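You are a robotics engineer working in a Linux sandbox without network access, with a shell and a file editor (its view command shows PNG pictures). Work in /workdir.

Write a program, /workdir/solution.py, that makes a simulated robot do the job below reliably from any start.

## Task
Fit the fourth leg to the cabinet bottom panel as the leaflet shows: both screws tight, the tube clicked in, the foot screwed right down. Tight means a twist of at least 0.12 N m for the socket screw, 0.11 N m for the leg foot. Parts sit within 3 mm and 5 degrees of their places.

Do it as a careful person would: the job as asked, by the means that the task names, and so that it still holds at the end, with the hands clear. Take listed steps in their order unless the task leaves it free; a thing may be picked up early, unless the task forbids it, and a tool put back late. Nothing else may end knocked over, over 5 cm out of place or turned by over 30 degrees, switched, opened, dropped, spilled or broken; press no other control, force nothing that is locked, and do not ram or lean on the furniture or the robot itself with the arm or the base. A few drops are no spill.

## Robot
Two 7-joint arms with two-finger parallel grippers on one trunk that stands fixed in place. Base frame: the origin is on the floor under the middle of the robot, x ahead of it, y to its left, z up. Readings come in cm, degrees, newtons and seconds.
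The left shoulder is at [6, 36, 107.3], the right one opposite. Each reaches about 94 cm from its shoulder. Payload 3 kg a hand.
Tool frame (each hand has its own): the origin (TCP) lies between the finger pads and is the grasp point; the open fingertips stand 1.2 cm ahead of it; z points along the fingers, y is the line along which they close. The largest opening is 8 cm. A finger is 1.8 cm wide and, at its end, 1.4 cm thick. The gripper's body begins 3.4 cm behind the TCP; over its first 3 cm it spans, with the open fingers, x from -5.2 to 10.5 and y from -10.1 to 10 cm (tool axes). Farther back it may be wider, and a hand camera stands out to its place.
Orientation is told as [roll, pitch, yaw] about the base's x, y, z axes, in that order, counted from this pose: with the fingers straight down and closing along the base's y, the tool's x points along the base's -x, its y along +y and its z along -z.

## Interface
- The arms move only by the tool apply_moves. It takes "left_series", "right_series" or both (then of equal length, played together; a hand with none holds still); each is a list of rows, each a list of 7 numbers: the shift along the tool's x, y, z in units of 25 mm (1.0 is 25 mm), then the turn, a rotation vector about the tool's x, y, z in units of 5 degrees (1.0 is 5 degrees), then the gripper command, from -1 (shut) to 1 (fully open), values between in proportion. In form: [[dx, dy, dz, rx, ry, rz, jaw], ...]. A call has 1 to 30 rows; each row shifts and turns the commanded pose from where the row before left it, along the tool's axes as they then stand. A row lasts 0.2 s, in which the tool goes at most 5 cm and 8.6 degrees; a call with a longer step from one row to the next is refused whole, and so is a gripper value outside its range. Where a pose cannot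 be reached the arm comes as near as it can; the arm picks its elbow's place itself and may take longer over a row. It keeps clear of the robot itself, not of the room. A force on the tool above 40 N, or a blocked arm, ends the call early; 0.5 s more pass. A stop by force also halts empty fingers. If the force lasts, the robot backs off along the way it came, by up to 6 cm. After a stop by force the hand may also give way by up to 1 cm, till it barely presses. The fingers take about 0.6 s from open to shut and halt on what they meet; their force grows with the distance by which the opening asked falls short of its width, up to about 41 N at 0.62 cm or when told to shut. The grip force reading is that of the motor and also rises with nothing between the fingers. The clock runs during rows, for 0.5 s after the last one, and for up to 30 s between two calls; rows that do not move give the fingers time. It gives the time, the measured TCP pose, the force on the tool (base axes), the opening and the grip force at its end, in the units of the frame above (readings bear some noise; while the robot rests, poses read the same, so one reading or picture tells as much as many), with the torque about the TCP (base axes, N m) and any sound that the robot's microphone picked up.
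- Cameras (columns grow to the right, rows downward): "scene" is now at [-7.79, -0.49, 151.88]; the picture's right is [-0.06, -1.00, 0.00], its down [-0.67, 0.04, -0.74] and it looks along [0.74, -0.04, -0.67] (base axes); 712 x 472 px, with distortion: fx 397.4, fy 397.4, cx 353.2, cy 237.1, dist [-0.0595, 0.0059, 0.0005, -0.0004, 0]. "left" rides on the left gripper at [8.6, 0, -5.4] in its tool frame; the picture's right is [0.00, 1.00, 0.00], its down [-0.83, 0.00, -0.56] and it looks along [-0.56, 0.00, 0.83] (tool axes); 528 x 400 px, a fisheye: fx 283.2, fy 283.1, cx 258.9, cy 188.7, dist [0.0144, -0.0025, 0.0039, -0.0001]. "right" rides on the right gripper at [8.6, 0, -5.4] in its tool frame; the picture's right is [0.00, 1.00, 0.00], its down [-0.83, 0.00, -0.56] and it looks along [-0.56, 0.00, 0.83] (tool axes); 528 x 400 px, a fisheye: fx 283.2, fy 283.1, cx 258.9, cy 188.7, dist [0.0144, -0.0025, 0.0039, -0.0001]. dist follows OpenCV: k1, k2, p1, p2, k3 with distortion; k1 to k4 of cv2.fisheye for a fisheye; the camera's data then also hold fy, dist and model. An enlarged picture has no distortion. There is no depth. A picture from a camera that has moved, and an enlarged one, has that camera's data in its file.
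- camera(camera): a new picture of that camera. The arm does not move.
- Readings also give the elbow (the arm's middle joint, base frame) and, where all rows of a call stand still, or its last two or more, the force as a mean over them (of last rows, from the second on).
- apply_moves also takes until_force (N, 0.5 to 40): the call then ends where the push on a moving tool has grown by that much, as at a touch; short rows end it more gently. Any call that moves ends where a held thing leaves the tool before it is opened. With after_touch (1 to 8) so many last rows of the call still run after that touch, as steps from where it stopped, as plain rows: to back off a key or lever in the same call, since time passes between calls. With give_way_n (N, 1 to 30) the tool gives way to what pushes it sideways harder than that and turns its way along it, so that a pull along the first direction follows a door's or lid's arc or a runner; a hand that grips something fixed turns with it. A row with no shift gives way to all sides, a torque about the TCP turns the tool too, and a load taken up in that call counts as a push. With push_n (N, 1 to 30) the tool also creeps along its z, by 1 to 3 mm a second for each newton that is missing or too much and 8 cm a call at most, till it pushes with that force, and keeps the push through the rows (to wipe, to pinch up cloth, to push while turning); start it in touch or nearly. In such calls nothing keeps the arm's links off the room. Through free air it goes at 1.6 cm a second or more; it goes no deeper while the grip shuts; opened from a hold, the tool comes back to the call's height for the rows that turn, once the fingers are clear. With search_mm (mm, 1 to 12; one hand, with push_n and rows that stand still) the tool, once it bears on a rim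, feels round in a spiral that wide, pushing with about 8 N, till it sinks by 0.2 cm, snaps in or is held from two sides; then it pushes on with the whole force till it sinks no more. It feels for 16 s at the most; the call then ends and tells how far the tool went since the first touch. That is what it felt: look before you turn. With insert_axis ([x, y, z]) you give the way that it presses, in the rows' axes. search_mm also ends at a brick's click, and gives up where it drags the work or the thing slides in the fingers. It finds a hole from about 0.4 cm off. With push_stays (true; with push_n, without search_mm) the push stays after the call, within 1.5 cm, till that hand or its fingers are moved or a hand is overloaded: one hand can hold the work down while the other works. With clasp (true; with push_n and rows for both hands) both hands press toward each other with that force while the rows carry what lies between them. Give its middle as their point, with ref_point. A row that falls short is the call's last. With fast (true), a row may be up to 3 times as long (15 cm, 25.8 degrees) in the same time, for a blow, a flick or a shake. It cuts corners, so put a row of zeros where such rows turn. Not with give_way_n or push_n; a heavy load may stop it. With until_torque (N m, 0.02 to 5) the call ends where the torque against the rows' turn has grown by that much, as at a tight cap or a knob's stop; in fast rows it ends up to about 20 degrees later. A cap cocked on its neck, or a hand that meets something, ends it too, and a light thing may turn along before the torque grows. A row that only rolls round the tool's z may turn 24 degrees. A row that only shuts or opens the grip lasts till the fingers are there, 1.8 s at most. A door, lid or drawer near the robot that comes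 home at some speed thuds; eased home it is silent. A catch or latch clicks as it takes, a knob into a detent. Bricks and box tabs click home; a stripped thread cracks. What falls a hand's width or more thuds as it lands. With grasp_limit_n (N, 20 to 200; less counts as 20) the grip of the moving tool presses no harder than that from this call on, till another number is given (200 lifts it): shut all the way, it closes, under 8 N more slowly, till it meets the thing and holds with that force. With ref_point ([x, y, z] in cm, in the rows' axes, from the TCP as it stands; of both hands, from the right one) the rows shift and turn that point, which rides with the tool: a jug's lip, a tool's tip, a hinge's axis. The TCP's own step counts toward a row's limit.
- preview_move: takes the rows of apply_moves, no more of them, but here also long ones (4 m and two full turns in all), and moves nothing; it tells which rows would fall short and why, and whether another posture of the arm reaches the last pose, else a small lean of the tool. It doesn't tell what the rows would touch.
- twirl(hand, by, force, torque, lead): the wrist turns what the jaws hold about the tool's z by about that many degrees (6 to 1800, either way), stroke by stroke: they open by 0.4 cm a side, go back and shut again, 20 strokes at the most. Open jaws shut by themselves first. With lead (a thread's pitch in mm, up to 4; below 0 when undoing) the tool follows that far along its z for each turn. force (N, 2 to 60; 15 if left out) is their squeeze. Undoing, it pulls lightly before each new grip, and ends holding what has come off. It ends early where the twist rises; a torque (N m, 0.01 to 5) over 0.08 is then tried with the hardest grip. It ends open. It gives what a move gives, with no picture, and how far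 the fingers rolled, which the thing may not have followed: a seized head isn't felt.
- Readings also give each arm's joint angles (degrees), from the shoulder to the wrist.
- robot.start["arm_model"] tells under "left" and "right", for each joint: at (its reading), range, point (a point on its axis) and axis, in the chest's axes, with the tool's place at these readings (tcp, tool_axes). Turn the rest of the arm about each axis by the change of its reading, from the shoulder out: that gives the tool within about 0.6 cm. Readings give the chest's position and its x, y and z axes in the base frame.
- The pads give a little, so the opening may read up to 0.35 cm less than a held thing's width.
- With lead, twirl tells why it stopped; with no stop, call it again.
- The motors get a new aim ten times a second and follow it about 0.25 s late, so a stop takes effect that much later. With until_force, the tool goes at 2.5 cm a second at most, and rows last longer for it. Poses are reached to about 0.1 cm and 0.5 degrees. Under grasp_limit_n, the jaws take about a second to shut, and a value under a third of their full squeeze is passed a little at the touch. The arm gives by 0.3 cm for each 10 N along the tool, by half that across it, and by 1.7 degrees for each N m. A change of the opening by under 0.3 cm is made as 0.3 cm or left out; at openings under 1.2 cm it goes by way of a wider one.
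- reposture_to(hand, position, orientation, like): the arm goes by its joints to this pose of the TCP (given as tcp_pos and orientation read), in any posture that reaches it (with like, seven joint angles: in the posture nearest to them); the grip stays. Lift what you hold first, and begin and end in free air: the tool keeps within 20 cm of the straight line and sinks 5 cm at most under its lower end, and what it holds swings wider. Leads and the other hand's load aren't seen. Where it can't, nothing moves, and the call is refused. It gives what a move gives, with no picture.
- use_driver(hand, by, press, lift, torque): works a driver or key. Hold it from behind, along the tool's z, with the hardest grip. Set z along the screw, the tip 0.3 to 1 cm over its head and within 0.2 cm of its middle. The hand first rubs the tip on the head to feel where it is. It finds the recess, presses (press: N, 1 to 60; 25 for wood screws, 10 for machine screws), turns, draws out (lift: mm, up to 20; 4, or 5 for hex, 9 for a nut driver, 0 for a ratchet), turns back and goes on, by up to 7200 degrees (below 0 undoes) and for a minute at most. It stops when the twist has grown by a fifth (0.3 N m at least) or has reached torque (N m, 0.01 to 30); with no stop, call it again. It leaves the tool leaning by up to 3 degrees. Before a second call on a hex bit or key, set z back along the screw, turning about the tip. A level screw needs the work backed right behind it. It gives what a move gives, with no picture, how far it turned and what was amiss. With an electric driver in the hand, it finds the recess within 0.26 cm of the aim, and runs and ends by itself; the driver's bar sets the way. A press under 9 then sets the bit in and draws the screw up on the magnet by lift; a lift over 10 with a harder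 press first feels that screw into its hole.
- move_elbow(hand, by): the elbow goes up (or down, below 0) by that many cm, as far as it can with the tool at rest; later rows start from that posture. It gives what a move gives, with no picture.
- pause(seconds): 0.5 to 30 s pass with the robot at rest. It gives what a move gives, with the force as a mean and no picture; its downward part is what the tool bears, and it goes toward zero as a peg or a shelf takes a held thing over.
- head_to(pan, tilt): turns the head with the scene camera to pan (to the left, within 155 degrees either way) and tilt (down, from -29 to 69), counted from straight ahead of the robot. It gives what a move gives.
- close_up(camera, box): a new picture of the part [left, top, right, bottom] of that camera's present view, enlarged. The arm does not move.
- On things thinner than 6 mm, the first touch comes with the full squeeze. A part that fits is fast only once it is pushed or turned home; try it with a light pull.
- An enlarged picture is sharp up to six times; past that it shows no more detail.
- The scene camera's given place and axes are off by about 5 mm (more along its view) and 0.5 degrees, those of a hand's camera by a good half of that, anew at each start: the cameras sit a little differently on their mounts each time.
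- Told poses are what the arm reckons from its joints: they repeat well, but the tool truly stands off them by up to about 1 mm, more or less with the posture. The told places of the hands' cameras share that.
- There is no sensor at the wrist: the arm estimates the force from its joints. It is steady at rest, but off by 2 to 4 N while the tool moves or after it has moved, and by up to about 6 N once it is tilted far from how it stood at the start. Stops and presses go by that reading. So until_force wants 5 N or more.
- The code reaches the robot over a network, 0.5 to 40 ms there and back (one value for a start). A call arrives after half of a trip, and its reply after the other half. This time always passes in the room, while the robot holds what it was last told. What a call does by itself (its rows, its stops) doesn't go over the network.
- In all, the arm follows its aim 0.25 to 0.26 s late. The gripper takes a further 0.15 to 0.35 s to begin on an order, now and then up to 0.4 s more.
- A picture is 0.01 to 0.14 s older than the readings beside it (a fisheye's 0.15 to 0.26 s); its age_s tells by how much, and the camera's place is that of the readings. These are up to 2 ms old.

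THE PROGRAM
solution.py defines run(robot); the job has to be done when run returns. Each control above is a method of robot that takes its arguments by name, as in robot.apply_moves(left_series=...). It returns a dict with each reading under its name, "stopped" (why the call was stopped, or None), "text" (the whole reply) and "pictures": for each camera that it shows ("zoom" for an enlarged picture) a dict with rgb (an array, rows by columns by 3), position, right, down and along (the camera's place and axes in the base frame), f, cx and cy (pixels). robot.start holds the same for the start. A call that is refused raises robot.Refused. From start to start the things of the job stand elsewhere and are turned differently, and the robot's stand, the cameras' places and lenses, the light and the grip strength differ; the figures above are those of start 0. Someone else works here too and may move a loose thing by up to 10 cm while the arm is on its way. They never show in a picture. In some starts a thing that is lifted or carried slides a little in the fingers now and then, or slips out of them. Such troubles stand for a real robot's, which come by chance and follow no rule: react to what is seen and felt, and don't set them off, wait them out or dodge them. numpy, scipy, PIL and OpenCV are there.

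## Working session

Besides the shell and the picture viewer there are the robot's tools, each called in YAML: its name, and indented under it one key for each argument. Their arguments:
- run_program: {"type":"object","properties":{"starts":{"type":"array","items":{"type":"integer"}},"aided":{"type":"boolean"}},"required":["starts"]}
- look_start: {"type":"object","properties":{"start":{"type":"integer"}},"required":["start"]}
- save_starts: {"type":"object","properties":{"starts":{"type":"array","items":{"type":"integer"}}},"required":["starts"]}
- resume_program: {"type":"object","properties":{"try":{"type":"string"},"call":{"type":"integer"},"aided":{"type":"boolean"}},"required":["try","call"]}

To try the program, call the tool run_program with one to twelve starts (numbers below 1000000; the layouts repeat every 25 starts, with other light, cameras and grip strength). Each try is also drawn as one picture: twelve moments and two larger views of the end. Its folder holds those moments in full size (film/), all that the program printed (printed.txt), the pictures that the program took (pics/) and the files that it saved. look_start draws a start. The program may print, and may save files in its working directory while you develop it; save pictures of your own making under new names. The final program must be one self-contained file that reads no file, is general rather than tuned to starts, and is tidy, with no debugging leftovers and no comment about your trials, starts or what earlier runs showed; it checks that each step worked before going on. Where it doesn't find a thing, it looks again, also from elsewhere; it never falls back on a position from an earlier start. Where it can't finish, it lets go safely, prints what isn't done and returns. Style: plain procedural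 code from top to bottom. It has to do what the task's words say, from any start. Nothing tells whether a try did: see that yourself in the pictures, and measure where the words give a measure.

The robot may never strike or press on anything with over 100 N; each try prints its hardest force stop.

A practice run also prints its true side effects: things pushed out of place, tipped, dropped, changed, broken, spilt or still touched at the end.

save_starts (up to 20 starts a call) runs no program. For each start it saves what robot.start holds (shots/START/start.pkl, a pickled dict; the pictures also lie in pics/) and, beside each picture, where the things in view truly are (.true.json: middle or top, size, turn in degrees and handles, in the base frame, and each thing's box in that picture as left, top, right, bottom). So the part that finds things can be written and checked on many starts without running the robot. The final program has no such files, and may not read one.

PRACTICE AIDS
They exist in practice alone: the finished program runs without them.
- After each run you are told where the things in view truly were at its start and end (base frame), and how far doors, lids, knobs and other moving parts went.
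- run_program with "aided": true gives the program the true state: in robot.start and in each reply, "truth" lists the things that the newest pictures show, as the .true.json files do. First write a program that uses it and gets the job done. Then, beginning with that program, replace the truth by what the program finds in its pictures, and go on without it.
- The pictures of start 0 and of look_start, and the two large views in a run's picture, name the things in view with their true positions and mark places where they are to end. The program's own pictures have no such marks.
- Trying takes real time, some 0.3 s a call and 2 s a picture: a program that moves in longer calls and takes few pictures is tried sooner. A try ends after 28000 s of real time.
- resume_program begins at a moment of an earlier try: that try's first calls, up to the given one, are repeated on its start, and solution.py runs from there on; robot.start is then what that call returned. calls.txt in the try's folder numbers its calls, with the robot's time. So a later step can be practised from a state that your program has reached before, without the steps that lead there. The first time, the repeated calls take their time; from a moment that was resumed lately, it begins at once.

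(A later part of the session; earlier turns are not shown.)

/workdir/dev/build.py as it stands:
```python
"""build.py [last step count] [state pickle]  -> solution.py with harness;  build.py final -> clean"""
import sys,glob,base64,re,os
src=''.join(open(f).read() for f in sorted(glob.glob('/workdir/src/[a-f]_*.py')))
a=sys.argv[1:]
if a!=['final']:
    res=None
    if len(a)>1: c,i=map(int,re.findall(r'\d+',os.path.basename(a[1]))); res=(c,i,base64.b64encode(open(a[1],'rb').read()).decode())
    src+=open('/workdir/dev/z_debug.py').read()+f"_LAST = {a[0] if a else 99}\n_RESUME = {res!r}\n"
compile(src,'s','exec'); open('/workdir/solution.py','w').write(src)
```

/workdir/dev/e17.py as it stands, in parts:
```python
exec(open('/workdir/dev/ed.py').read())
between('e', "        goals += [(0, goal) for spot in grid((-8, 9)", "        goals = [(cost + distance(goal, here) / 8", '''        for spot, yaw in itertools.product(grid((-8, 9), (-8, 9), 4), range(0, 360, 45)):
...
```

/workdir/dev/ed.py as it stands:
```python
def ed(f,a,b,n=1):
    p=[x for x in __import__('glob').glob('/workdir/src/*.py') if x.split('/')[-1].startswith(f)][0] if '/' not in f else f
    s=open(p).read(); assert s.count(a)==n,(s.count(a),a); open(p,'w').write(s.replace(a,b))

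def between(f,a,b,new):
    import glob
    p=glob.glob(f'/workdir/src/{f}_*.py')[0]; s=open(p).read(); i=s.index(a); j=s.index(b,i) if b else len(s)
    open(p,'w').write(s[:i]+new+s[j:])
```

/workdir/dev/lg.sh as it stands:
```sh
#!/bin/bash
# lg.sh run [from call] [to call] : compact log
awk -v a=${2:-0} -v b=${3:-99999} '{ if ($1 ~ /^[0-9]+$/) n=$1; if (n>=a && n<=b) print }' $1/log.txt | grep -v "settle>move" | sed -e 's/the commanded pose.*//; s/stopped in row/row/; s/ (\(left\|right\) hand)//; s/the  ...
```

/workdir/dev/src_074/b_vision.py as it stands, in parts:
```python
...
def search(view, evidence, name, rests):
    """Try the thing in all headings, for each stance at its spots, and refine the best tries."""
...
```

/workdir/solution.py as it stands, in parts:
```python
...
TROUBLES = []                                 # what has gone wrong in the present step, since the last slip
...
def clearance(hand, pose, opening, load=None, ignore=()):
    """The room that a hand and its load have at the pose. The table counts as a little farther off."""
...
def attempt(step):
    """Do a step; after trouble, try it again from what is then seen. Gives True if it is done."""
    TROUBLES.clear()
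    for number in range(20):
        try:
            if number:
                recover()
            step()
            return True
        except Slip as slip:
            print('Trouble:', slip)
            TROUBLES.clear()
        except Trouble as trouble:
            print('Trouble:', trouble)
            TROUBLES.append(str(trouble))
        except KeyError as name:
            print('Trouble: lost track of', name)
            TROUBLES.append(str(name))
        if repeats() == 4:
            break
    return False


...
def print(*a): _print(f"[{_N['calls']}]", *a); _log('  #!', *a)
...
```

View /workdir/runs/075_start251/film.png

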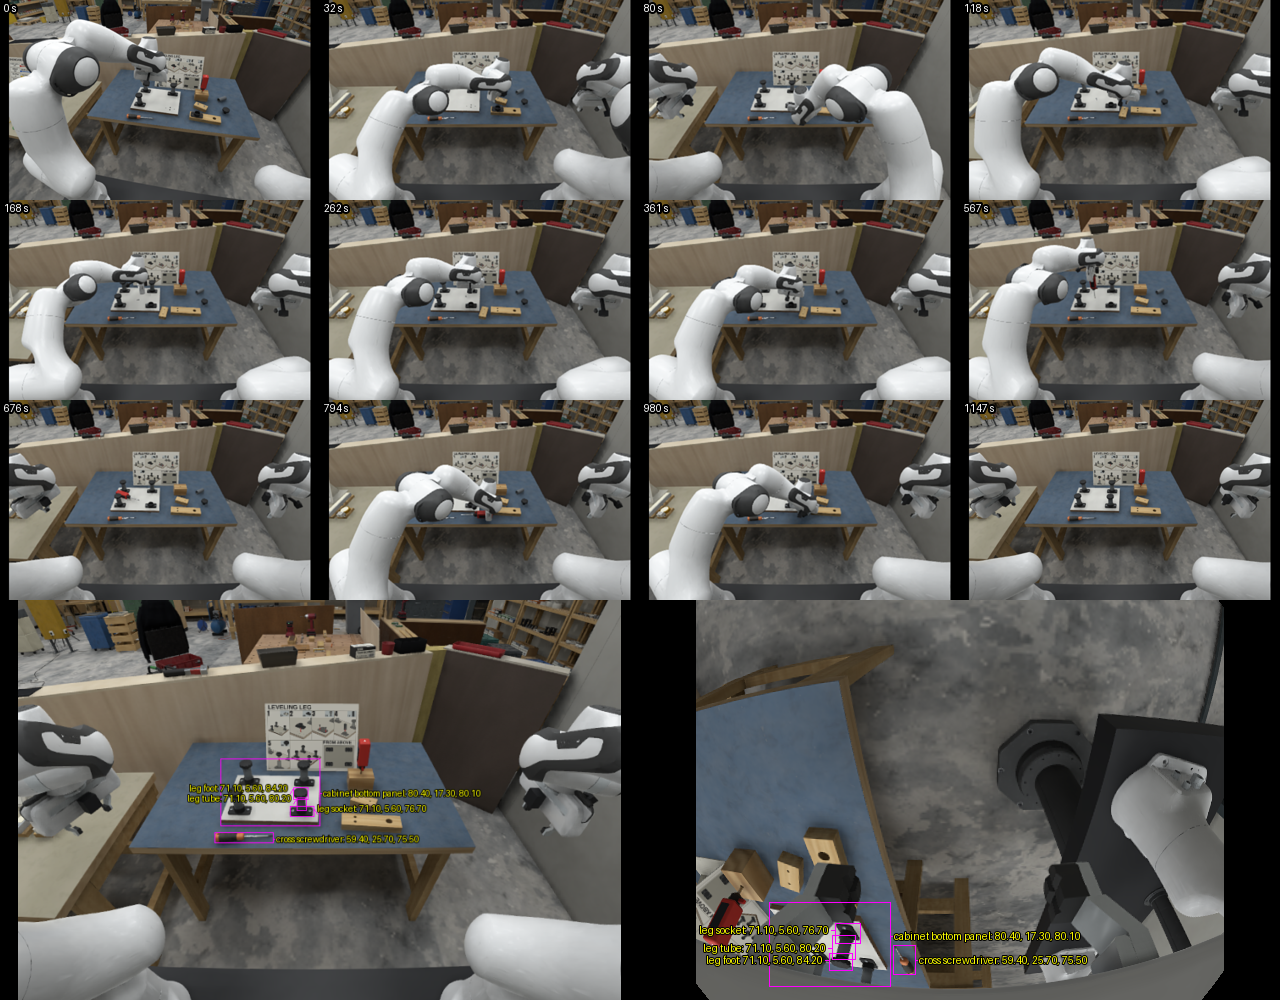

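```bash
cd /workdir; for x in "248 304 316" "250 340 353" "252 283 293" "253 345 356" "259 436 447"; do set -- $x; echo == $1; W=160 dev/lg.sh runs/075_start$1 $2 $3 | grep -v "outline share\|look close_up\|park\|block err" | cut -c1-150 | tail -9; done; grep use_driver runs/075_start254/log.txt | cut -c1-200
```

```text
== 248
 # seen foot err [-0.06 -0.03 0.05] tilt 0.0/0 yaw 1.1
307 t444 lift>take>travel R [ 60.58 -30.23 87.85] [ 0 0 38] F[-2 0 0] w7.46 j[ 7 -4 35 -29]
 # seen foot err [-0.06 0.05 0.05] tilt 0.0/0 yaw 8.2
311 t447 lift>take>travel R [ 60.68 -30.31 87.8 ] [ 0 0 30] F[-1 0 1] w7.46 j[ 6 -3 35 -22]
313 t450 take>grip>move R [ 60.67 -30.29 77.88] [ 0 0 30] F[ 0 -1 2] w7.46 j[ 4 -5 24 -21]
314 t452 take>grip>set_opening R [ 60.67 -30.29 77.88] [ 0 0 30] F[ 0 -1 2] w0.0 j[ 4 -5 24 -21]
315 t453 take>grip>set_opening R [ 60.67 -30.3 77.88] [ 0 0 30] F[ 0 -1 2] w7.41 j[ 4 -5 24 -21]
316 t454 take>grip>move R [ 60.57 -30.25 82.92] [ 0 0 30] F[0 1 0] w7.41 j[ 5 -4 29 -21]
 #! Trouble: the right hand did not get hold of the foot
== 250
340 t474 carry>set_down>move R [67.67 -8.34 78.16] [ 0 0 -58] F[ 1 0 -1] w5.07 j[-4 4 39 80] |stopped: row 7: TOUCH; 
341 t476 set_down>release>set_opening R [67.67 -8.34 78.16] [ 0 0 -58] F[1 0 0] w7.39 j[-4 4 39 80]
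342 t477 set_down>release>move R [67.65 -8.33 84.1 ] [ 0 0 -58] F[-1 0 0] w7.39 j[-4 4 44 80]
346 t485 fetch>take>travel L [67.58 -8.3 87.81] [ 0 0 -88] F[ 0 -1 1] w7.42 j[ -4 4 60 -54]
 # seen foot err [ 0.06 -0.01 0.05] tilt 0.0/0 yaw 63.8
350 t487 fetch>take>travel L [67.86 -8.2 87.87] [ 0 0 -83] F[-1 -1 0] w7.42 j[ -5 4 60 -50]
352 t490 take>grip>move L [67.79 -8.2 79.27] [ 0 0 -83] F[1 1 0] w7.42 j[ -4 4 53 -49] |stopped: row 7: TOUCH; 
353 t491 take>grip>move L [67.7 -8.12 82.9 ] [ 0 0 -83] F[ 0 -1 -3] w7.42 j[ -4 4 57 -49]
 #! Trouble: the left hand did not get hold of the foot
== 252
284 t421 take_anyhow>take>travel R [ 76.08 -19.99 85.76] [ 0 -10 -3] F[-1 1 1] w5.18 j[ 12 -17 37 27]
 # seen tube err [ 0.22 -0.51 0. ] tilt 90.0/90 yaw 33.1
288 t424 take_anyhow>take>travel R [ 75.94 -20.26 85.74] [ 0 -10 -3] F[1 0 0] w5.18 j[ 12 -17 37 27]
290 t427 take>grip>move R [ 77.79 -20.33 75.89] [ 0 -10 -3] F[0 1 1] w5.18 j[ 11 -20 31 28]
291 t429 take>grip>set_opening R [ 77.79 -20.33 75.9 ] [ 0 -10 -3] F[0 0 1] w0.0 j[ 11 -20 31 28]
292 t430 take>grip>set_opening R [ 77.79 -20.33 75.9 ] [ 0 -10 -3] F[1 0 1] w5.21 j[ 11 -20 31 28]
293 t431 take>grip>move R [ 76.89 -20.32 80.76] [ 0 -10 -3] F[ 2 -1 -1] w5.21 j[ 11 -20 34 28]
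 #! Trouble: the right hand did not get hold of the tube
== 253
 # seen foot err [-0.36 -0.4 0.05] tilt 0.0/0 yaw -24.2
347 t467 lift>take>travel R [ 63.65 -26.21 87.89] [ 0 0 86] F[ 0 0 -1] w7.44 j[ 20 -12 39 -68]
 # seen foot err [-0.36 -0.39 0.05] tilt 0.0/0 yaw -9.5
351 t470 lift>take>travel R [ 63.65 -26.21 87.9 ] [ 0 0 85] F[ 0 0 -1] w7.44 j[ 19 -12 39 -67]
353 t473 take>grip>move R [ 63.67 -26.24 77.83] [ 0 0 85] F[0 1 0] w7.44 j[ 15 -18 28 -64]
354 t474 take>grip>set_opening R [ 63.67 -26.19 77.81] [ 0 0 85] F[0 1 0] w0.0 j[ 15 -18 29 -63]
355 t476 take>grip>set_opening R [ 63.67 -26.19 77.81] [ 0 0 85] F[0 1 0] w7.4 j[ 15 -18 29 -63]
356 t477 take>grip>move R [ 63.56 -26.2 82.95] [ 0 0 85] F[1 1 0] w7.4 j[ 17 -15 34 -65]
 #! Trouble: the right hand did not get hold of the foot
== 259
437 t690 take_anyhow>take>travel R [65.25 -3.09 83.01] [ 0 58 -162] F[1 7 1] w7.44 j[ -1 -158 24 -14]
 # seen foot err [-0.08 -0.37 0.05] tilt 180.0/180 yaw -36.3
441 t694 take_anyhow>take>travel R [66.01 -4.07 82.93] [ 0 58 -154] F[ 1 5 -1] w7.44 j[ 34 -163 26 -38]
444 t698 take>grip>move R [73.55 -0.61 77.6 ] [ 0 58 -155] F[ 2 6 -2] w7.44 j[ 30 -161 20 -44]
445 t700 take>grip>set_opening R [73.58 -0.57 77.62] [ -1 58 -155] F[ 2 6 -1] w3.02 j[ 29 -161 19 -44]
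446 t702 take>grip>set_opening R [73.59 -0.57 77.61] [ -1 58 -155] F[ 2 6 -1] w7.39 j[ 29 -161 19 -44]
447 t702 take>grip>move R [69.78 -2.52 80.26] [ 0 58 -154] F[ 2 7 -1] w7.39 j[ 32 -163 24 -40]
 #! Trouble: the right hand did not get hold of the foot
209 t281 drive_screws use_driver L [76.4  18.56 96.32] [   1    0 -122] F[-2  2 -5] w4.2 j[  19  -13   62 -101] |stopped: the twist has grown |heard: click
227 t324 drive_screws use_driver L [77.8  12.46 96.28] [   0   -2 -122] F[-1  2 -6] w4.2 j[ 20 -13  68 -98] |stopped: the twist has grown |heard: click
```

```bash
cd /workdir; python3 dev/build.py final; python3 - <<'E'
import ast,re,collections
s=open('/workdir/solution.py').read(); t=ast.parse(s)
uses=collections.Counter(n.id for n in ast.walk(t) if isinstance(n,ast.Name) and isinstance(n.ctx,ast.Load))
for n in t.body:
    names=[]
    if isinstance(n,(ast.FunctionDef,ast.ClassDef)): names=[n.name]
    elif isinstance(n,ast.Assign): names=[x.id for tt in n.targets for x in ast.walk(tt) if isinstance(x,ast.Name)]
    elif isinstance(n,(ast.Import,ast.ImportFrom)): names=[a.asname or a.name for a in n.names]
    for x in names:
        if not uses[x]: print('unused',x)
c=collections.Counter(n.name for n in t.body if isinstance(n,ast.FunctionDef)); print([k for k,v in c.items() if v>1])
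import builtins,symtable
top=set(symtable.symtable(s,'s','exec').get_identifiers())
def walk(tb):
    for sy in tb.get_symbols():
        if sy.is_global() and sy.get_name() not in top and not hasattr(builtins,sy.get_name()): print('undefined',tb.get_name(),sy.get_name())
        if tb.get_type()=='function' and sy.is_local() and not sy.is_referenced() and sy.get_name() not in('_','.0') and not any(sy.get_name() in [x.get_name() for x in ch.get_symbols()] for ch in allch(tb)): print('unused local',tb.get_name(),sy.get_name())
    for ch in tb.get_children(): walk(ch)
def allch(tb): 
    for ch in tb.get_children(): yield ch; yield from allch(ch)
walk(symtable.symtable(s,'s','exec'))
print(max(map(len,s.splitlines())), len(s.splitlines()))
for i,l in enumerate(s.splitlines(),1):
    if re.search(r'\b(open\(|truth|debug|TODO|try \d|start \d|pickle)',l): print(i,l)
E
grep -n "print(" solution.py; sed -n 300,490p src/b_vision.py
```

```text
unused run
[]
unused local skin step
unused local paint eye
unused local genexpr wide
unused local steel_evidence evidence
unused local fingers opening
unused local clearance hand
unused local travel heights
unused local free points
unused local view_poses point
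unused local view_poses spot
unused local view_poses leans
unused local calibrate_hand_camera stations
unused local stations yaw
unused local residuals fault
unused local residuals holes
unused local show_load sight_line
unused local measure_load posed
unused local measure_load spreads
unused local screws_in_block shown
unused local grasps position
unused local grasps leans
unused local grasps yaws
unused local grasps rolls
unused local grasps back
unused local side_grasps hands
unused local side_grasps z
unused local block_grasps ways
unused local pinches spots
unused local pinches yaws
unused local pinches leans
unused local skewed_grasps stance
unused local skewed_grasps yaws
unused local lift_off way
unused local spots_for_left hand_room
unused local hand_room point
unused local spots_near name
unused local spots_near pose
unused local push_out stops
unused local push_out pose
unused local spots here
unused local lambda goal
unused local genexpr pose
unused local pass_to_left name
unused local any_turn pose
unused local sweep way
unused local drag_panel way
135 2624
2572:            print('Trouble:', slip)
2575:            print('Trouble:', trouble)
2578:            print('Trouble: lost track of', name)
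2624:    print('Not done: ' + '; '.join(undone) if undone else 'The leg is fitted.')
    white = cv2.morphologyEx(view['grey'], cv2.MORPH_CLOSE, np.ones((size, size), np.uint8))
    dark = (view['grey'] < 0.65 * white) & (white > 0.4 * white.max()) & ~view['hidden']
    spots = []
    for contour in cv2.findContours(dark.astype(np.uint8), cv2.RETR_LIST, cv2.CHAIN_APPROX_NONE)[0]:
        rim = back_project(view, contour[:, 0], point[2])
        moments = cv2.moments(rim[:, :2].astype(np.float32))
        diameter = 2 * np.sqrt(moments['m00'] / np.pi)
        if 0.35 < diameter < 1.35:
            centre = np.array([moments['m10'] / moments['m00'], moments['m01'] / moments['m00'], point[2]])
            if norm(rim - centre, axis=1).max() < 0.65 * diameter:
                spots.append((centre, diameter))
    return spots


def find_holes(view, expected):
    """The seat's pose and the pixels of its four holes, or None. The pose is headed like the expected one.

    The holes' pattern may show too large or too small, as the camera's distance is not exactly known.
    """
    spots = round_spots(view, expected[:3, 3])
    pegs, pilots = ([centre for centre, diameter in spots if (diameter > 0.8) == wide] for wide in (True, False))
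    for pair, ends in itertools.product(itertools.permutations(pegs, 2), itertools.permutations(pilots, 2)):
        holes = np.array(pair + ends)
        seat = shift(*holes.mean(0)) @ turn(Z, heading(ends[1] - ends[0]))
        size = norm(ends[1] - ends[0]) / np.ptp(SCREW_HOLES)
        pattern = apply(seat, size * np.array(PEG_HOLES + SCREW_HOLES))
        if turn_between(seat, expected) < 90 and abs(size - 1) < 0.25 and np.abs(pattern - holes).max() < 0.25:
            return seat, project(view, holes)
    return None


# ---------------------------------------------------------------- what is where

PLACES = {}                                   # pose of each loose thing that no hand holds
HELD = {}                                     # hand: name of the thing and its pose in the tool frame
LET_GO = {name: [] for name in SHAPES}        # for each thing, the points where it has left a hand
FOOT_VIEWS = []                               # close pictures of the foot since anything was last touched
HOMES = {}                                    # where the things belong that have to go back
DONE = []                                     # the finished parts of the job
TROUBLES = []                                 # what has gone wrong in the present step, since the last slip
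EDGES = {}                                    # the table top's near, right and left edge
BACK_EDGE = 101.0                             # the leaflet stands behind this
SEARCH_ORDER = [['panel'], ['driver'], ['tool block'], ['parts block'], ['screw block'],
                ['socket'], ['screwdriver'], ['foot', 'tube']]
THINGS = sum(SEARCH_ORDER, [])


def seat():
    return PLACES['panel'] @ SEAT


def standing_screw(hole):
    return seat() @ shift(*hole) @ shift(z=SCREW_SET)


def upright(name):
    return PLACES[name][2, 2] > 0.7


def on_table(points, margin):
    x, y = np.asarray(points)[..., 0], np.asarray(points)[..., 1]
    return ((x > EDGES['near'] + margin) & (x < BACK_EDGE)
            & (y > EDGES['right'] + margin) & (y < EDGES['left'] - margin))


def table_evidence(view):
    """Colour evidence without the floor, the walls and the leaflet."""
    panel = np.zeros_like(view['hidden'])
    if 'panel' in PLACES:
        panel = silhouette(view, SHAPES['panel'][1:2], PLACES['panel']) & ~silhouette(view, SHAPES['panel'][2:], PLACES['panel'])
    evidence = colour_evidence(view, panel & ~view['hidden'])
    rows, columns = np.indices(view['light'].shape)
    ground = back_project(view, np.c_[columns.ravel(), rows.ravel()], TABLE)
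    if not EDGES:
        bare = cv2.erode(evidence['table'], np.ones((5, 5))).ravel() > 0.5
        (near, right, _), (_, left, _) = np.percentile(ground[bare], (0.1, 99.9), axis=0)
        EDGES.update(near=near, right=right, left=left)
    outside = ~on_table(ground, -1.0).reshape(rows.shape)
    for key in ('white', 'grey', 'black', 'wood', 'lit wood', 'orange'):
        evidence[key][outside] = np.minimum(evidence[key][outside], -0.2)
    return evidence


def ground_heights(points, name):
    """For each point, the height over the table of the top that the thing would lie on there."""
    heights = np.zeros(len(points))
    for support, height in (('panel', PANEL_TOP), ('parts block', 3 * bool(LET_GO[name]))):
        if support in PLACES and support != name:
            heights[gaps(points * [1, 1, 0] + TABLE * Z, SHAPES[support][:1], PLACES[support]) <= 0.01] = height
    return heights


def possible_rests(name, near=None, radius=6.0):
    """The stances in which the thing could be, each with the spots where it could be so."""
    spots = grid((EDGES['near'], BACK_EDGE), (EDGES['right'], EDGES['left']), 1.4)
    spots = np.c_[spots, np.full(len(spots), TABLE)]
    if name == 'tool block' and 'driver' in PLACES and upright('driver'):
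        near, radius = PLACES['driver'][:3, 3], 3.5
    if near is not None:
        spots = spots[norm(spots[:, :2] - near[:2], axis=1) < radius]
    grounds = spots + np.outer(ground_heights(spots, name), Z) if name in ('foot', 'tube') or LET_GO[name] else spots
    rests = [(stance, grounds) for stance in STANCES[name]]
    if name == 'driver':
        in_block = norm(spots - PLACES['tool block'][:3, 3], axis=1) < 3 if 'tool block' in PLACES else slice(None)
        return [(STANCES[name][0], spots[in_block])] + rests[1:] * bool(LET_GO[name])
    if name == 'socket' and 'parts block' in PLACES:
        off_block = gaps(spots, SHAPES['parts block'], PLACES['parts block'])
        in_holes = [(LEVEL, spots[off_block < 1] + 3 * Z)]
        if not LET_GO[name]:
            return in_holes + [(STANCES[name][0], spots[off_block > 4])]
        if 'panel' in PLACES:
            in_holes.append((LEVEL, grounds[norm(grounds - seat()[:3, 3], axis=1) < 1.5]))
        return in_holes + rests
    return rests


def seek(view, evidence, names, least):
    """Search for things that may be taken for each other. Gives the poses that explain the picture best."""
    results = []
    for order in itertools.permutations(names):
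        rest = {key: value.copy() for key, value in evidence.items()}
        found, total = {}, 0.0
        for name in order:
            pose, share = search(view, rest, name, possible_rests(name))
            if share > least:
                found[name] = pose
                total += agreement(view, rest, SHAPES[name], pose)[0]
                explain(view, rest, name, pose)
        results.append((total, found))
    return max(results, key=lambda result: result[0])[1]


def steel_evidence(view, scale):
    """How much each pixel speaks for a loose screw.

    That is the neutral colour on the table and the blocks, the grey on the panel, and the light on the socket's plate.
    """
    evidence, light = table_evidence(view), view['light']
    steel = np.maximum.reduce([evidence[key] for key in ('white', 'grey', 'black')])
    steel[silhouette(view, SHAPES['panel'][:1], PLACES['panel'], int(0.2 * scale))] = 0
    top = silhouette(view, [slab('any', 36.5, 27.5, PANEL_TOP, PANEL_TOP)], PLACES['panel'])
    if top.any():
        shade = np.percentile(light[top], 85) - light[top]
        steel[top] = np.minimum(above(shade, 0.4, 0.1), -above(shade, 1.12, 0.1))
    plate = silhouette(view, [slab('any', 8.4, 4.4, PLATE, PLATE, 0.8)], seat())
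    sheen = cv2.morphologyEx(light, cv2.MORPH_TOPHAT, np.ones((int(1.6 * scale),) * 2, np.uint8))
    steel[plate] = above(sheen[plate], 0.35, 0.1)
    for operation, size in ((cv2.MORPH_OPEN, 0.22), (cv2.MORPH_CLOSE, 0.4), (cv2.MORPH_OPEN, 0.3)):
        steel = cv2.morphologyEx(steel, operation, cv2.getStructuringElement(cv2.MORPH_ELLIPSE, (int(size * scale) | 1,) * 2))
    return steel * ~view['hidden']


def spot_screw(view, point, least=0.0):
    """The pose of the likeliest fallen screw in a picture about the point, and a score of its likeness.

    With a least score, a screw that stands on its head is looked for too. From afar it is a mere blob, which gets that score.
    """
    scale = pixels_per_cm(view, point)
    steel = steel_evidence(view, scale)
    blobs = dict(view, grey=cv2.GaussianBlur(-50 * steel, (0, 0), 0.04 * scale))
    known = view['hidden'].copy()
    for name, pose in PLACES.items():
        rods = [part for part in SHAPES[name] if part['corner'] == part['half'][0]]
        if rods and name != 'screw':
            known |= silhouette(view, rods, pose, int(0.4 * scale))
    fits = []
    for contour in cv2.findContours((steel > 0.2).astype(np.uint8), cv2.RETR_LIST, cv2.CHAIN_APPROX_NONE)[0]:
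        for height in (3, PANEL_TOP + PLATE, PANEL_TOP, 0):
            rim = back_project(view, contour[:, 0], TABLE + height + 0.4) - 0.4 * Z
            spot = rim.mean(0)
            if room(np.array([spot - 0.1 * Z]), ['screw']) < 0:
                break
        radius = cv2.minEnclosingCircle(rim[:, :2].astype(np.float32))[1]
        whole = in_picture(view, rim + 0.4 * Z, 3).all() and sample(known, contour[:, 0]).mean() < 0.6
        axis = heading(np.linalg.svd(rim - spot, full_matrices=False)[2][0])
        stances = [turn(Z, angle) @ STANCES['screw'][0] for angle in (axis, axis + 180)] * bool(0.7 < radius < 1.9)
        if least and whole and 0.35 < radius < 1.2 and height in (0, PANEL_TOP) and on_table(spot, 1):
            if room(np.array([spot + 1.5 * Z]), ['screw']) > 1.4 and norm(spot[:2] - point[:2]) < 12:
                stances.append(STANCES['screw'][1])
                fits.append((shift(*spot) @ stances[-1], least))
        for stance in stances * bool(whole):
            pose, edged = fit_outline(blobs, SHAPES['screw'], slid(shift(*spot) @ stance), (0.3, 0.3, 15), (0.4, 0.25))
            if height == PANEL_TOP:
                pose, edged = fit_outline(view, SHAPES['screw'], slid(pose), (0.3, 0.3, 15), (0.2, 0.1))
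            fits.append((pose, edged * np.divide(*agreement(view, {'steel': steel / 2 + 0.5}, SHAPES['screw'], pose))))
    return max(fits, key=lambda fit: fit[1], default=(None, 0))
```

```bash
cd /workdir; grep -hE "^[A-Za-z.]*(Error|error|Iteration)" runs/0[4-7]*/printed.txt | cut -c1-110 | sort | uniq -c | sort -rn | head; grep -l "Traceback\|Error" runs/0[4-7]*/printed.txt | tr '\n' ' '; grep -h "Warning" runs/0[5-7]*/printed.txt | cut -c1-140| sort | uniq -c | head; python3 - <<'E'
import ast
s=open('/workdir/solution.py').read(); t=ast.parse(s)
for f in ast.walk(t):
    if isinstance(f,ast.FunctionDef):
        loads={n.id for n in ast.walk(f) if isinstance(n,ast.Name) and isinstance(n.ctx,ast.Load)}
        st={n.id for n in ast.walk(f) if isinstance(n,ast.Name) and isinstance(n.ctx,ast.Store)}|{a.arg for a in f.args.args}
        u=st-loads-{'_'}
        if u: print(f.name,u)
E
grep -n "clearance(" src/*.py
```

```text
      1 ValueError: matmul: Input operand 1 has a mismatch in its core dimension 0, with gufunc signature (n?,k),(k,m?
      1 KeyError: 'driver'
runs/042_start142/printed.txt runs/044_start156/printed.txt clearance {'hand'}
src/c_motion.py:89:def clearance(hand, pose, opening, load=None, ignore=()):
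src/c_motion.py:158:        least = min(least, clearance(hand, pose, opening, load, ignore))
src/c_motion.py:278:        return min([clearance(hand, pose, opening, load)]
```

```bash
cd /workdir; python3 - <<'E'
exec(open('/workdir/dev/ed.py').read())
ed('c','def clearance(hand, pose, opening','def clearance(pose, opening')
ed('c','clearance(hand, pose, opening, load, ignore)','clearance(pose, opening, load, ignore)')
ed('c','clearance(hand, pose, opening, load)]','clearance(pose, opening, load)]')
ed('f','''        except Trouble as trouble:
            print('Trouble:', trouble)
            TROUBLES.append(str(trouble))
''','''        except (Trouble, ValueError) as trouble:
            print('Trouble:', trouble)
            TROUBLES.append(str(trouble))
''')
E
python3 dev/build.py final; cp solution.py dev/final_076.py; cp -r src dev/src_076; tail -50 solution.py
```

```text
            print('Trouble:', trouble)
            TROUBLES.append(str(trouble))
        except KeyError as name:
            print('Trouble: lost track of', name)
            TROUBLES.append(str(name))
        if repeats() == 4:
            break
    return False


# Each step: what it is called, what does it, and whether the later work depends on it.
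STEPS = [
    ('find the things', find_things, True),
    ('bring the panel within reach', bring_panel, True),
    ('measure the seat', calibrate_hand_camera, True),
    ('seat the socket', seat_socket, True),
    ('stand the screws in their holes', set_screws, True),
    ('put the screw block back', lambda: put_back('screw block'), False),
    ('drive the screws', drive_screws, True),
    ('put the driver back', return_driver, False),
    ('click the tube in', click_tube, True),
    ('stand the foot on its thread', set_foot, True),
    ('screw the foot down', screw_foot, True),
    ('put the parts block back', lambda: put_back('parts block'), False),
    ('put the panel back', put_panel_back, False),
    ('put the screwdriver back', lambda: put_back('screwdriver'), False),
]


def start(robot):
    READINGS.update(robot.start, robot=robot)
    for hand in SIDE:
        LENSES[hand] = robot.start['pictures'][hand]
        MOUNTS[hand] = inv(tool(hand)) @ camera_pose(LENSES[hand])
    command('head_to', pan=0, tilt=42)
    LENSES['scene'] = command('camera', camera='scene')['pictures']['scene']


def run(robot):
    start(robot)
    undone, stuck = [], False
    for name, step, needed in STEPS:
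        if (stuck and needed) or not attempt(step):
            undone.append(name)
            stuck = stuck or needed
            if step is not drive_screws:
                attempt(empty_hands)
    for hand in SIDE:
        attempt(lambda: park(hand))
    print('Not done: ' + '; '.join(undone) if undone else 'The leg is fitted.')
```

run_program:
  starts: [1012,1013,1014,1015,1016,1017,1018,1019,1020,1021,1022,1023]

```text
start 1012: the program ran to its end; ended at 727 s after 450 calls; force stops 1, the hardest at 40 N; side effects: none; picture: runs/076_start1012/film.png
truly, at the start (base frame, cm): cabinet bottom panel middle [83.4, 22.9, 80.1], turned -99.0 degrees; leg socket middle [64.2, -12.8, 77.8], turned -102.0 degrees; socket screw middle [78.2, -3.7, 77.2], turned 77.0 degrees; socket screw middle [77.0, -8.6, 77.2], turned 77.0 degrees; leg tube middle [79.5, -18.9, 75.7], turned 38.0 degrees; leg foot middle [75.4, -27.3, 76.0], turned -168.0 degrees; cross screwdriver middle [60.8, 31.8, 75.5], turned -80.0 degrees; leg parts block middle [62.9, -18.6, 75.5], turned -102.0 degrees; electric cross screwdriver middle [89.4, -14.0, 89.9], turned -90.0 degrees; screw block middle [77.6, -6.1, 75.5], turned -103.0 degrees; way bar (green end pushed in: it drives in; red: o middle [88.9, -14.0, 84.8], slid to 0.5 (shut -0.5, open 0.5)
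truly, at the end (base frame, cm): cabinet bottom panel middle [83.4, 22.8, 80.1], turned -99.0 degrees; leg socket middle [72.7, 12.2, 76.7], turned -99.0 degrees; socket screw middle [72.2, 9.0, 75.7], turned 147.0 degrees; socket screw middle [73.2, 15.5, 75.7], turned 140.0 degrees; leg tube middle [72.7, 12.2, 80.2], turned 108.0 degrees; leg foot middle [72.7, 12.2, 84.2], turned -178.0 degrees; cross screwdriver middle [60.8, 31.8, 75.5], turned -80.0 degrees
truly, parts that move: way bar (green end pushed in: it drives in; red: o slides from -5 (shut) to 5 (open) mm: 5 at the start, 5 to 5 on the way, 5 at the end; electric cross screwdriver shaft turns from 0 (shut) to 360 (open) degrees: 0 at the start, -5415.1 to 0 on the way, -5415.1 at the end
Trouble: the screw block slipped out of the right hand
Trouble: stopped in row 2 (right hand): the held thing left the tool; the commanded pose is now the measured one
Trouble: the tube slipped out of the right hand
The leg is fitted.

start 1013: the program ran to its end; ended at 649 s after 397 calls; force stops 0; side effects: none; picture: runs/076_start1013/film.png
truly, at the start (base frame, cm): cabinet bottom panel middle [83.8, 24.2, 80.1], turned -80.0 degrees; leg socket middle [64.3, -4.6, 77.8], turned -100.0 degrees; socket screw middle [76.7, -1.3, 77.2], turned 78.0 degrees; socket screw middle [75.6, -6.2, 77.2], turned 78.0 degrees; leg tube middle [79.1, -28.4, 75.7], turned 25.0 degrees; leg foot middle [58.0, -13.0, 76.1], turned -63.0 degrees; electric cross screwdriver middle [89.4, -14.0, 89.9], turned -90.0 degrees; leg parts block middle [63.2, -10.5, 75.5], turned -100.0 degrees; way bar (green end pushed in: it drives in; red: o middle [88.9, -14.0, 84.8], slid to 0.5 (shut -0.5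, open 0.5); screw block middle [76.1, -3.7, 75.5], turned -102.0 degrees; electric cross screwdriver shaft middle [89.5, -14.0, 79.5], turned to 0.0 degrees (shut 0.0, open 360.0); cross screwdriver middle [62.1, 19.7, 75.5], turned -94.0 degrees; tool block middle [89.5, -14.0, 77.5], turned -90.0 degrees
truly, at the end (base frame, cm): cabinet bottom panel middle [83.8, 24.1, 80.1], turned -80.0 degrees; leg socket middle [77.1, 10.7, 76.7], turned -80.0 degrees; socket screw middle [77.6, 7.4, 75.7], turned 160.0 degrees; socket screw middle [76.4, 13.9, 75.7], turned 159.0 degrees; leg tube middle [77.1, 10.7, 80.2], turned -126.0 degrees; leg foot middle [77.1, 10.7, 84.2], turned -63.0 degrees
truly, parts that move: way bar (green end pushed in: it drives in; red: o slides from -5 (shut) to 5 (open) mm: 5 at the start, 5 to 5 on the way, 5 at the end; electric cross screwdriver shaft turns from 0 (shut) to 360 (open) degrees: 0 at the start, -5170.7 to 0 on the way, -5170.7 at the end
Trouble: the left hand did not get hold of the foot
The leg is fitted.

start 1014: the program ran to its end; ended at 693 s after 428 calls; force stops 0; side effects: none; picture: runs/076_start1014/film.png
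truly, at the start (base frame, cm): cabinet bottom panel middle [83.7, 18.2, 80.1], turned -86.0 degrees; leg socket middle [62.0, -12.5, 77.8], turned -69.0 degrees; socket screw middle [78.3, -7.1, 77.2], turned 81.0 degrees; socket screw middle [77.4, -12.0, 77.2], turned 81.0 degrees; leg tube middle [76.6, -23.5, 75.7], turned -143.0 degrees; leg foot middle [64.1, -32.0, 76.0], turned 17.0 degrees; leg parts block middle [64.1, -18.1, 75.5], turned -69.0 degrees; electric cross screwdriver middle [89.4, -14.0, 89.9], turned -90.0 degrees; cross screwdriver middle [60.9, 20.4, 75.5], turned -86.0 degrees; way bar (green end pushed in: it drives in; red: o middle [88.9, -14.0, 84.8], slid to 0.5 (shut -0.5, open 0.5); screw block middle [77.9, -9.6, 75.5], turned -99.0 degrees; electric cross screwdriver shaft middle [89.5, -14.0, 79.5], turned to 0.0 degrees (shut 0.0, open 360.0); tool block middle [89.5, -14.0, 77.5], turned -90.0 degrees
truly, at the end (base frame, cm): cabinet bottom panel middle [83.7, 18.1, 80.1], turned -86.0 degrees; leg socket middle [75.6, 5.5, 76.7], turned 94.0 degrees; socket screw middle [75.8, 2.2, 75.7], turned 153.0 degrees; socket screw middle [75.4, 8.8, 75.7], turned 98.0 degrees; leg tube middle [75.6, 5.5, 80.2], turned -53.0 degrees; leg foot middle [75.6, 5.5, 84.2], turned -12.0 degrees
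truly, parts that move: way bar (green end pushed in: it drives in; red: o slides from -5 (shut) to 5 (open) mm: 5 at the start, 5 to 5 on the way, 5 at the end; electric cross screwdriver shaft turns from 0 (shut) to 360 (open) degrees: 0 at the start, -5161.8 to 0 on the way, -5161.8 at the end
The leg is fitted.

start 1015: the program ran to its end; ended at 544 s after 410 calls; force stops 0; side effects: none; picture: runs/076_start1015/film.png
truly, at the start (base frame, cm): cabinet bottom panel middle [82.0, 24.9, 80.1], turned 91.0 degrees; leg socket middle [68.9, -6.3, 77.8], turned -94.0 degrees; socket screw middle [79.7, -2.5, 77.2], turned 78.0 degrees; socket screw middle [78.7, -7.4, 77.2], turned 78.0 degrees; leg tube middle [80.7, -15.9, 77.7], turned 59.0 degrees; leg foot middle [72.9, -19.9, 75.8], turned -156.0 degrees; electric cross screwdriver middle [89.4, -14.0, 89.9], turned -90.0 degrees; leg parts block middle [68.4, -12.3, 75.5], turned -94.0 degrees; cross screwdriver middle [59.1, 30.1, 75.5], turned -92.0 degrees; way bar (green end pushed in: it drives in; red: o middle [88.9, -14.0, 84.8], slid to 0.5 (shut -0.5, open 0.5); screw block middle [79.2, -4.9, 75.5], turned -102.0 degrees; electric cross screwdriver shaft middle [89.5, -14.0, 79.5], turned to 0.0 degrees (shut 0.0, open 360.0); tool block middle [89.5, -14.0, 77.5], turned -90.0 degrees
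truly, at the end (base frame, cm): cabinet bottom panel middle [81.8, 25.2, 80.1], turned 91.0 degrees; leg socket middle [90.6, 37.3, 76.7], turned -89.0 degrees; leg tube middle [79.0, -28.0, 77.7], turned 56.0 degrees; leg foot middle [72.9, -19.9, 75.8], turned -156.0 degrees; cross screwdriver middle [58.1, 30.0, 75.5], turned -94.0 degrees
truly, parts that move: way bar (green end pushed in: it drives in; red: o slides from -5 (shut) to 5 (open) mm: 5 at the start, 5 to 5 on the way, 5 at the end; electric cross screwdriver shaft turns from 0 (shut) to 360 (open) degrees: 0 at the start, -4909.5 to 0 on the way, -4909.5 at the end
Trouble: the right hand finds no place to go to
Trouble: the tube is not where it was
Trouble: the tube is not where it was
Trouble: the tube is not where it was
Trouble: the tube is not where it was
Not done: click the tube in; stand the foot on its thread; screw the foot down

start 1016: the program ran to its end; ended at 745 s after 462 calls; force stops 0; side effects: none; picture: runs/076_start1016/film.png
truly, at the start (base frame, cm): cabinet bottom panel middle [84.4, 19.3, 80.1], turned 99.0 degrees; leg socket middle [64.8, -12.1, 77.8], turned -100.0 degrees; socket screw middle [80.6, -7.3, 77.2], turned 116.0 degrees; socket screw middle [82.8, -11.8, 77.2], turned 116.0 degrees; leg tube middle [80.5, -41.6, 75.7], turned 145.0 degrees; leg foot middle [69.4, -42.4, 76.0], turned 93.0 degrees; leg parts block middle [63.8, -18.1, 75.5], turned -100.0 degrees; cross screwdriver middle [61.8, 9.4, 75.5], turned -91.0 degrees; electric cross screwdriver middle [89.4, -24.0, 89.9], turned -90.0 degrees; way bar (green end pushed in: it drives in; red: o middle [88.9, -24.0, 84.8], slid to 0.5 (shut -0.5, open 0.5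); screw block middle [81.7, -9.6, 75.5], turned -64.0 degrees; electric cross screwdriver shaft middle [89.5, -24.0, 79.5], turned to 0.0 degrees (shut 0.0, open 360.0); tool block middle [89.5, -24.0, 77.5], turned -90.0 degrees
truly, at the end (base frame, cm): cabinet bottom panel middle [84.4, 20.0, 80.1], turned 100.0 degrees; leg socket middle [91.1, 33.4, 76.7], turned -80.0 degrees; leg tube middle [91.1, 33.4, 80.2], turned -88.0 degrees; leg foot middle [91.1, 33.4, 84.2], turned 90.0 degrees
truly, parts that move: way bar (green end pushed in: it drives in; red: o slides from -5 (shut) to 5 (open) mm: 5 at the start, 5 to 5 on the way, 5 at the end; electric cross screwdriver shaft turns from 0 (shut) to 360 (open) degrees: 0 at the start, -4843 to 0 on the way, -4843 at the end
The leg is fitted.

start 1017: the program ran to its end; ended at 664 s after 404 calls; force stops 0; side effects: none; picture: runs/076_start1017/film.png
truly, at the start (base frame, cm): cabinet bottom panel middle [82.1, 17.4, 80.1], turned -97.0 degrees; leg socket middle [67.6, -19.6, 77.8], turned -103.0 degrees; socket screw middle [79.5, -11.2, 77.2], turned 100.0 degrees; socket screw middle [80.4, -16.2, 77.2], turned 100.0 degrees; leg tube middle [82.6, -31.2, 75.7], turned 169.0 degrees; leg foot middle [64.7, -39.2, 75.8], turned 25.0 degrees; cross screwdriver middle [61.6, 22.0, 75.5], turned -96.0 degrees; leg parts block middle [66.2, -25.5, 75.5], turned -103.0 degrees; electric cross screwdriver middle [89.4, -19.0, 89.9], turned -90.0 degrees; way bar (green end pushed in: it drives in; red: o middle [88.9, -19.0, 84.8], slid to 0.5 (shut -0.5, open 0.5); screw block middle [79.9, -13.7, 75.5], turned -80.0 degrees; electric cross screwdriver shaft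 middle [89.5, -19.0, 79.5], turned to 0.0 degrees (shut 0.0, open 360.0)
truly, at the end (base frame, cm): cabinet bottom panel middle [82.1, 17.4, 80.1], turned -97.0 degrees; leg socket middle [71.7, 6.6, 76.7], turned -97.0 degrees; socket screw middle [71.3, 3.3, 75.7], turned 170.0 degrees; socket screw middle [72.1, 9.9, 75.7], turned -166.0 degrees; leg tube middle [71.7, 6.6, 80.2], turned -57.0 degrees; leg foot middle [71.7, 6.6, 84.2], turned 91.0 degrees
truly, parts that move: way bar (green end pushed in: it drives in; red: o slides from -5 (shut) to 5 (open) mm: 5 at the start, 5 to 5 on the way, 5 at the end; electric cross screwdriver shaft turns from 0 (shut) to 360 (open) degrees: 0 at the start, -5338 to 0 on the way, -5338 at the end
The leg is fitted.

start 1018: the program ran to its end; ended at 655 s after 409 calls; force stops 0; side effects: none; picture: runs/076_start1018/film.png
truly, at the start (base frame, cm): cabinet bottom panel middle [84.0, 18.5, 80.1], turned -100.0 degrees; leg socket middle [62.2, -9.7, 77.8], turned -80.0 degrees; socket screw middle [74.6, -6.6, 77.2], turned 91.0 degrees; socket screw middle [74.7, -11.6, 77.2], turned 91.0 degrees; leg tube middle [72.5, -26.3, 75.7], turned -129.0 degrees; leg foot middle [66.2, -29.1, 76.0], turned 83.0 degrees; leg parts block middle [63.2, -15.6, 75.5], turned -80.0 degrees; cross screwdriver middle [60.3, 20.6, 75.5], turned -87.0 degrees; screw block middle [74.6, -9.1, 75.5], turned -89.0 degrees; electric cross screwdriver middle [89.4, -19.0, 89.9], turned -90.0 degrees; way bar (green end pushed in: it drives in; red: o middle [88.9, -19.0, 84.8], slid to 0.5 (shut -0.5, open 0.5); electric cross screwdriver shaft middle [89.5, -19.0, 79.5], turned to 0.0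 degrees (shut 0.0, open 360.0); tool block middle [89.5, -19.0, 77.5], turned -90.0 degrees
truly, at the end (base frame, cm): cabinet bottom panel middle [83.8, 18.4, 80.1], turned -100.0 degrees; leg socket middle [72.9, 8.1, 76.7], turned -100.0 degrees; socket screw middle [72.3, 4.9, 75.7], turned 156.0 degrees; socket screw middle [73.5, 11.4, 75.7], turned 140.0 degrees; leg tube middle [72.9, 8.1, 80.2], turned -54.0 degrees; leg foot middle [72.9, 8.1, 84.2], turned 106.0 degrees
truly, parts that move: way bar (green end pushed in: it drives in; red: o slides from -5 (shut) to 5 (open) mm: 5 at the start, 5 to 5 on the way, 5 at the end; electric cross screwdriver shaft turns from 0 (shut) to 360 (open) degrees: 0 at the start, -5113.8 to 0 on the way, -5113.8 at the end
Trouble: the right hand did not get hold of the foot
The leg is fitted.

start 1019: the program ran to its end; ended at 484 s after 419 calls; force stops 0; side effects: none; picture: runs/076_start1019/film.png
truly, at the start (base frame, cm): cabinet bottom panel middle [83.3, 22.7, 80.1], turned 81.0 degrees; leg socket middle [69.0, -11.0, 77.8], turned -90.0 degrees; socket screw middle [78.2, -3.1, 77.2], turned 83.0 degrees; socket screw middle [77.6, -8.0, 77.2], turned 83.0 degrees; leg tube middle [79.9, -16.0, 75.7], turned -30.0 degrees; leg foot middle [61.0, -28.4, 76.0], turned -122.0 degrees; cross screwdriver middle [62.3, 36.3, 75.5], turned -92.0 degrees; electric cross screwdriver middle [89.4, -14.0, 89.9], turned -90.0 degrees; leg parts block middle [69.0, -17.0, 75.5], turned -90.0 degrees; way bar (green end pushed in: it drives in; red: o middle [88.9, -14.0, 84.8], slid to 0.5 (shut -0.5, open 0.5); electric cross screwdriver shaft middle [89.5, -14.0, 79.5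], turned to 0.0 degrees (shut 0.0, open 360.0); screw block middle [77.9, -5.6, 75.5], turned -97.0 degrees; tool block middle [89.5, -14.0, 77.5], turned -90.0 degrees
truly, at the end (base frame, cm): cabinet bottom panel middle [82.8, 22.7, 80.1], turned 80.0 degrees; leg socket middle [93.8, 33.0, 76.7], turned -100.0 degrees; socket screw middle [94.4, 36.2, 76.9], turned 81.0 degrees; socket screw middle [93.2, 29.7, 76.9], turned -144.0 degrees; leg tube middle [79.9, -16.0, 75.7], turned -30.0 degrees; leg foot middle [61.0, -28.4, 76.0], turned -122.0 degrees; cross screwdriver middle [61.9, 36.3, 75.5], turned -92.0 degrees
truly, parts that move: way bar (green end pushed in: it drives in; red: o slides from -5 (shut) to 5 (open) mm: 5 at the start, 5 to 5 on the way, 5 at the end; electric cross screwdriver shaft turns from 0 (shut) to 360 (open) degrees: 0 at the start, 0 to 0 on the way, 0 at the end
Trouble: the socket slipped out of the left hand
Trouble: the driver slipped out of the left hand
Trouble: the driver is not where it was
Trouble: the driver is not where it was
Trouble: the driver is not where it was
Trouble: the driver is not where it was
Trouble: the driver is not where it was
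Trouble: the driver is not where it was
Trouble: the driver is not where it was
Trouble: the driver is not where it was
Trouble: the screwdriver slipped out of the left hand
Not done: drive the screws; put the driver back; click the tube in; stand the foot on its thread; screw the foot down

start 1020: the program ran to its end; ended at 683 s after 448 calls; force stops 0; side effects: none; picture: runs/076_start1020/film.png
truly, at the start (base frame, cm): cabinet bottom panel middle [83.9, 28.4, 80.1], turned -93.0 degrees; leg socket middle [65.1, -3.1, 77.8], turned -94.0 degrees; socket screw middle [78.5, 3.8, 77.2], turned 86.0 degrees; socket screw middle [78.2, -1.2, 77.2], turned 86.0 degrees; leg tube middle [79.5, -10.3, 75.7], turned 23.0 degrees; leg foot middle [58.3, -21.0, 75.8], turned 85.0 degrees; cross screwdriver middle [60.4, 33.1, 75.5], turned -90.0 degrees; leg parts block middle [64.7, -9.1, 75.5], turned -94.0 degrees; electric cross screwdriver middle [89.4, -4.0, 89.9], turned -90.0 degrees; screw block middle [78.4, 1.3, 75.5], turned -94.0 degrees; way bar (green end pushed in: it drives in; red: o middle [88.9, -4.0, 84.8], slid to 0.5 (shut -0.5, open 0.5); electric cross screwdriver shaft middle [89.5, -4.0, 79.5], turned to 0.0 degrees (shut 0.0, open 360.0)
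truly, at the end (base frame, cm): cabinet bottom panel middle [84.0, 28.4, 80.1], turned -93.0 degrees; leg socket middle [74.3, 16.9, 76.7], turned -93.0 degrees; socket screw middle [74.1, 13.6, 75.7], turned 174.0 degrees; socket screw middle [74.5, 20.2, 75.7], turned 169.0 degrees; leg tube middle [74.3, 16.9, 80.2], turned 37.0 degrees; leg foot middle [74.3, 16.9, 84.2], turned 73.0 degrees; cross screwdriver middle [60.4, 33.1, 75.5], turned -90.0 degrees
truly, parts that move: way bar (green end pushed in: it drives in; red: o slides from -5 (shut) to 5 (open) mm: 5 at the start, 5 to 5 on the way, 5 at the end; electric cross screwdriver shaft turns from 0 (shut) to 360 (open) degrees: 0 at the start, -4909.5 to 0 on the way, -4909.5 at the end
Trouble: the socket slipped out of the left hand
Trouble: the tube slipped out of the right hand
Trouble: the tube slipped out of the right hand
The leg is fitted.

start 1021: the program ran to its end; ended at 656 s after 380 calls; force stops 0; side effects: none; picture: runs/076_start1021/film.png
truly, at the start (base frame, cm): cabinet bottom panel middle [84.1, 30.2, 80.1], turned -89.0 degrees; leg socket middle [67.9, -5.7, 77.8], turned -87.0 degrees; socket screw middle [81.1, 6.1, 77.2], turned 70.0 degrees; socket screw middle [79.4, 1.4, 77.2], turned 70.0 degrees; leg tube middle [80.1, -15.7, 75.7], turned -63.0 degrees; leg foot middle [62.0, -18.1, 75.9], turned -64.0 degrees; cross screwdriver middle [62.9, 41.1, 75.5], turned -100.0 degrees
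truly, at the end (base frame, cm): cabinet bottom panel middle [84.1, 30.2, 80.1], turned -89.0 degrees; leg socket middle [75.3, 18.1, 76.7], turned -89.0 degrees; leg tube middle [75.3, 18.1, 80.2], turned -117.0 degrees; leg foot middle [75.3, 18.1, 84.2], turned -24.0 degrees; cross screwdriver middle [62.9, 41.1, 75.5], turned -100.0 degrees
truly, parts that move: way bar (green end pushed in: it drives in; red: o slides from -5 (shut) to 5 (open) mm: 5 at the start, 5 to 5 on the way, 5 at the end; electric cross screwdriver shaft turns from 0 (shut) to 360 (open) degrees: 0 at the start, -4867.9 to 0 on the way, -4867.9 at the end
The leg is fitted.

start 1022: the program ran to its end; ended at 639 s after 366 calls; force stops 0; side effects: none; picture: runs/076_start1022/film.png
truly, at the start (base frame, cm): cabinet bottom panel middle [83.5, 24.1, 80.1], turned -95.0 degrees; leg socket middle [70.0, -8.4, 77.8], turned -95.0 degrees; socket screw middle [78.3, -11.4, 77.2], turned 87.0 degrees; socket screw middle [78.1, -16.4, 77.2], turned 87.0 degrees; leg tube middle [77.2, -32.1, 75.7], turned -21.0 degrees; leg foot middle [60.1, -21.8, 76.0], turned -133.0 degrees; cross screwdriver middle [60.5, 27.8, 75.5], turned -98.0 degrees
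truly, at the end (base frame, cm): cabinet bottom panel middle [82.6, 23.7, 80.1], turned -97.0 degrees; leg socket middle [72.3, 12.9, 76.7], turned -97.0 degrees; socket screw middle [71.9, 9.6, 75.7], turned 142.0 degrees; socket screw middle [72.7, 16.1, 75.7], turned 160.0 degrees; leg tube middle [72.3, 12.9, 80.2], turned -61.0 degrees; leg foot middle [72.3, 12.9, 84.2], turned -103.0 degrees; cross screwdriver middle [60.5, 27.8, 75.5], turned -98.0 degrees
truly, parts that move: way bar (green end pushed in: it drives in; red: o slides from -5 (shut) to 5 (open) mm: 5 at the start, 5 to 5 on the way, 5 at the end; electric cross screwdriver shaft turns from 0 (shut) to 360 (open) degrees: 0 at the start, -5241.8 to 0 on the way, -5241.8 at the end
The leg is fitted.

start 1023: the program ran to its end; ended at 630 s after 385 calls; force stops 0; side effects: none; picture: runs/076_start1023/film.png
truly, at the start (base frame, cm): cabinet bottom panel middle [82.0, 18.2, 80.1], turned -85.0 degrees; leg socket middle [69.0, -16.0, 77.8], turned -90.0 degrees; socket screw middle [76.8, -7.4, 77.2], turned 107.0 degrees; socket screw middle [78.3, -12.2, 77.2], turned 107.0 degrees; leg tube middle [78.8, -24.5, 75.7], turned -146.0 degrees; leg foot middle [60.7, -30.3, 76.0], turned -143.0 degrees; leg parts block middle [69.0, -22.0, 75.5], turned -90.0 degrees; electric cross screwdriver middle [89.4, -19.0, 89.9], turned -90.0 degrees; way bar (green end pushed in: it drives in; red: o middle [88.9, -19.0, 84.8], slid to 0.5 (shut -0.5, open 0.5); screw block middle [77.5, -9.8, 75.5], turned -73.0 degrees; tool block middle [89.5, -19.0, 77.5], turned -90.0 degrees; cross screwdriver middle [60.1, 28.7, 75.5], turned -95.0 degrees
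truly, at the end (base frame, cm): cabinet bottom panel middle [82.1, 18.3, 80.1], turned -85.0 degrees; leg socket middle [74.1, 5.6, 76.7], turned -85.0 degrees; leg tube middle [74.1, 5.6, 80.2], turned -78.0 degrees; leg foot middle [74.1, 5.6, 84.2], turned -138.0 degrees; cross screwdriver middle [60.1, 28.7, 75.5], turned -95.0 degrees
truly, parts that move: way bar (green end pushed in: it drives in; red: o slides from -5 (shut) to 5 (open) mm: 5 at the start, 5 to 5 on the way, 5 at the end; electric cross screwdriver shaft turns from 0 (shut) to 360 (open) degrees: 0 at the start, -5329.2 to 0 on the way, -5329.2 at the end
The leg is fitted.
```

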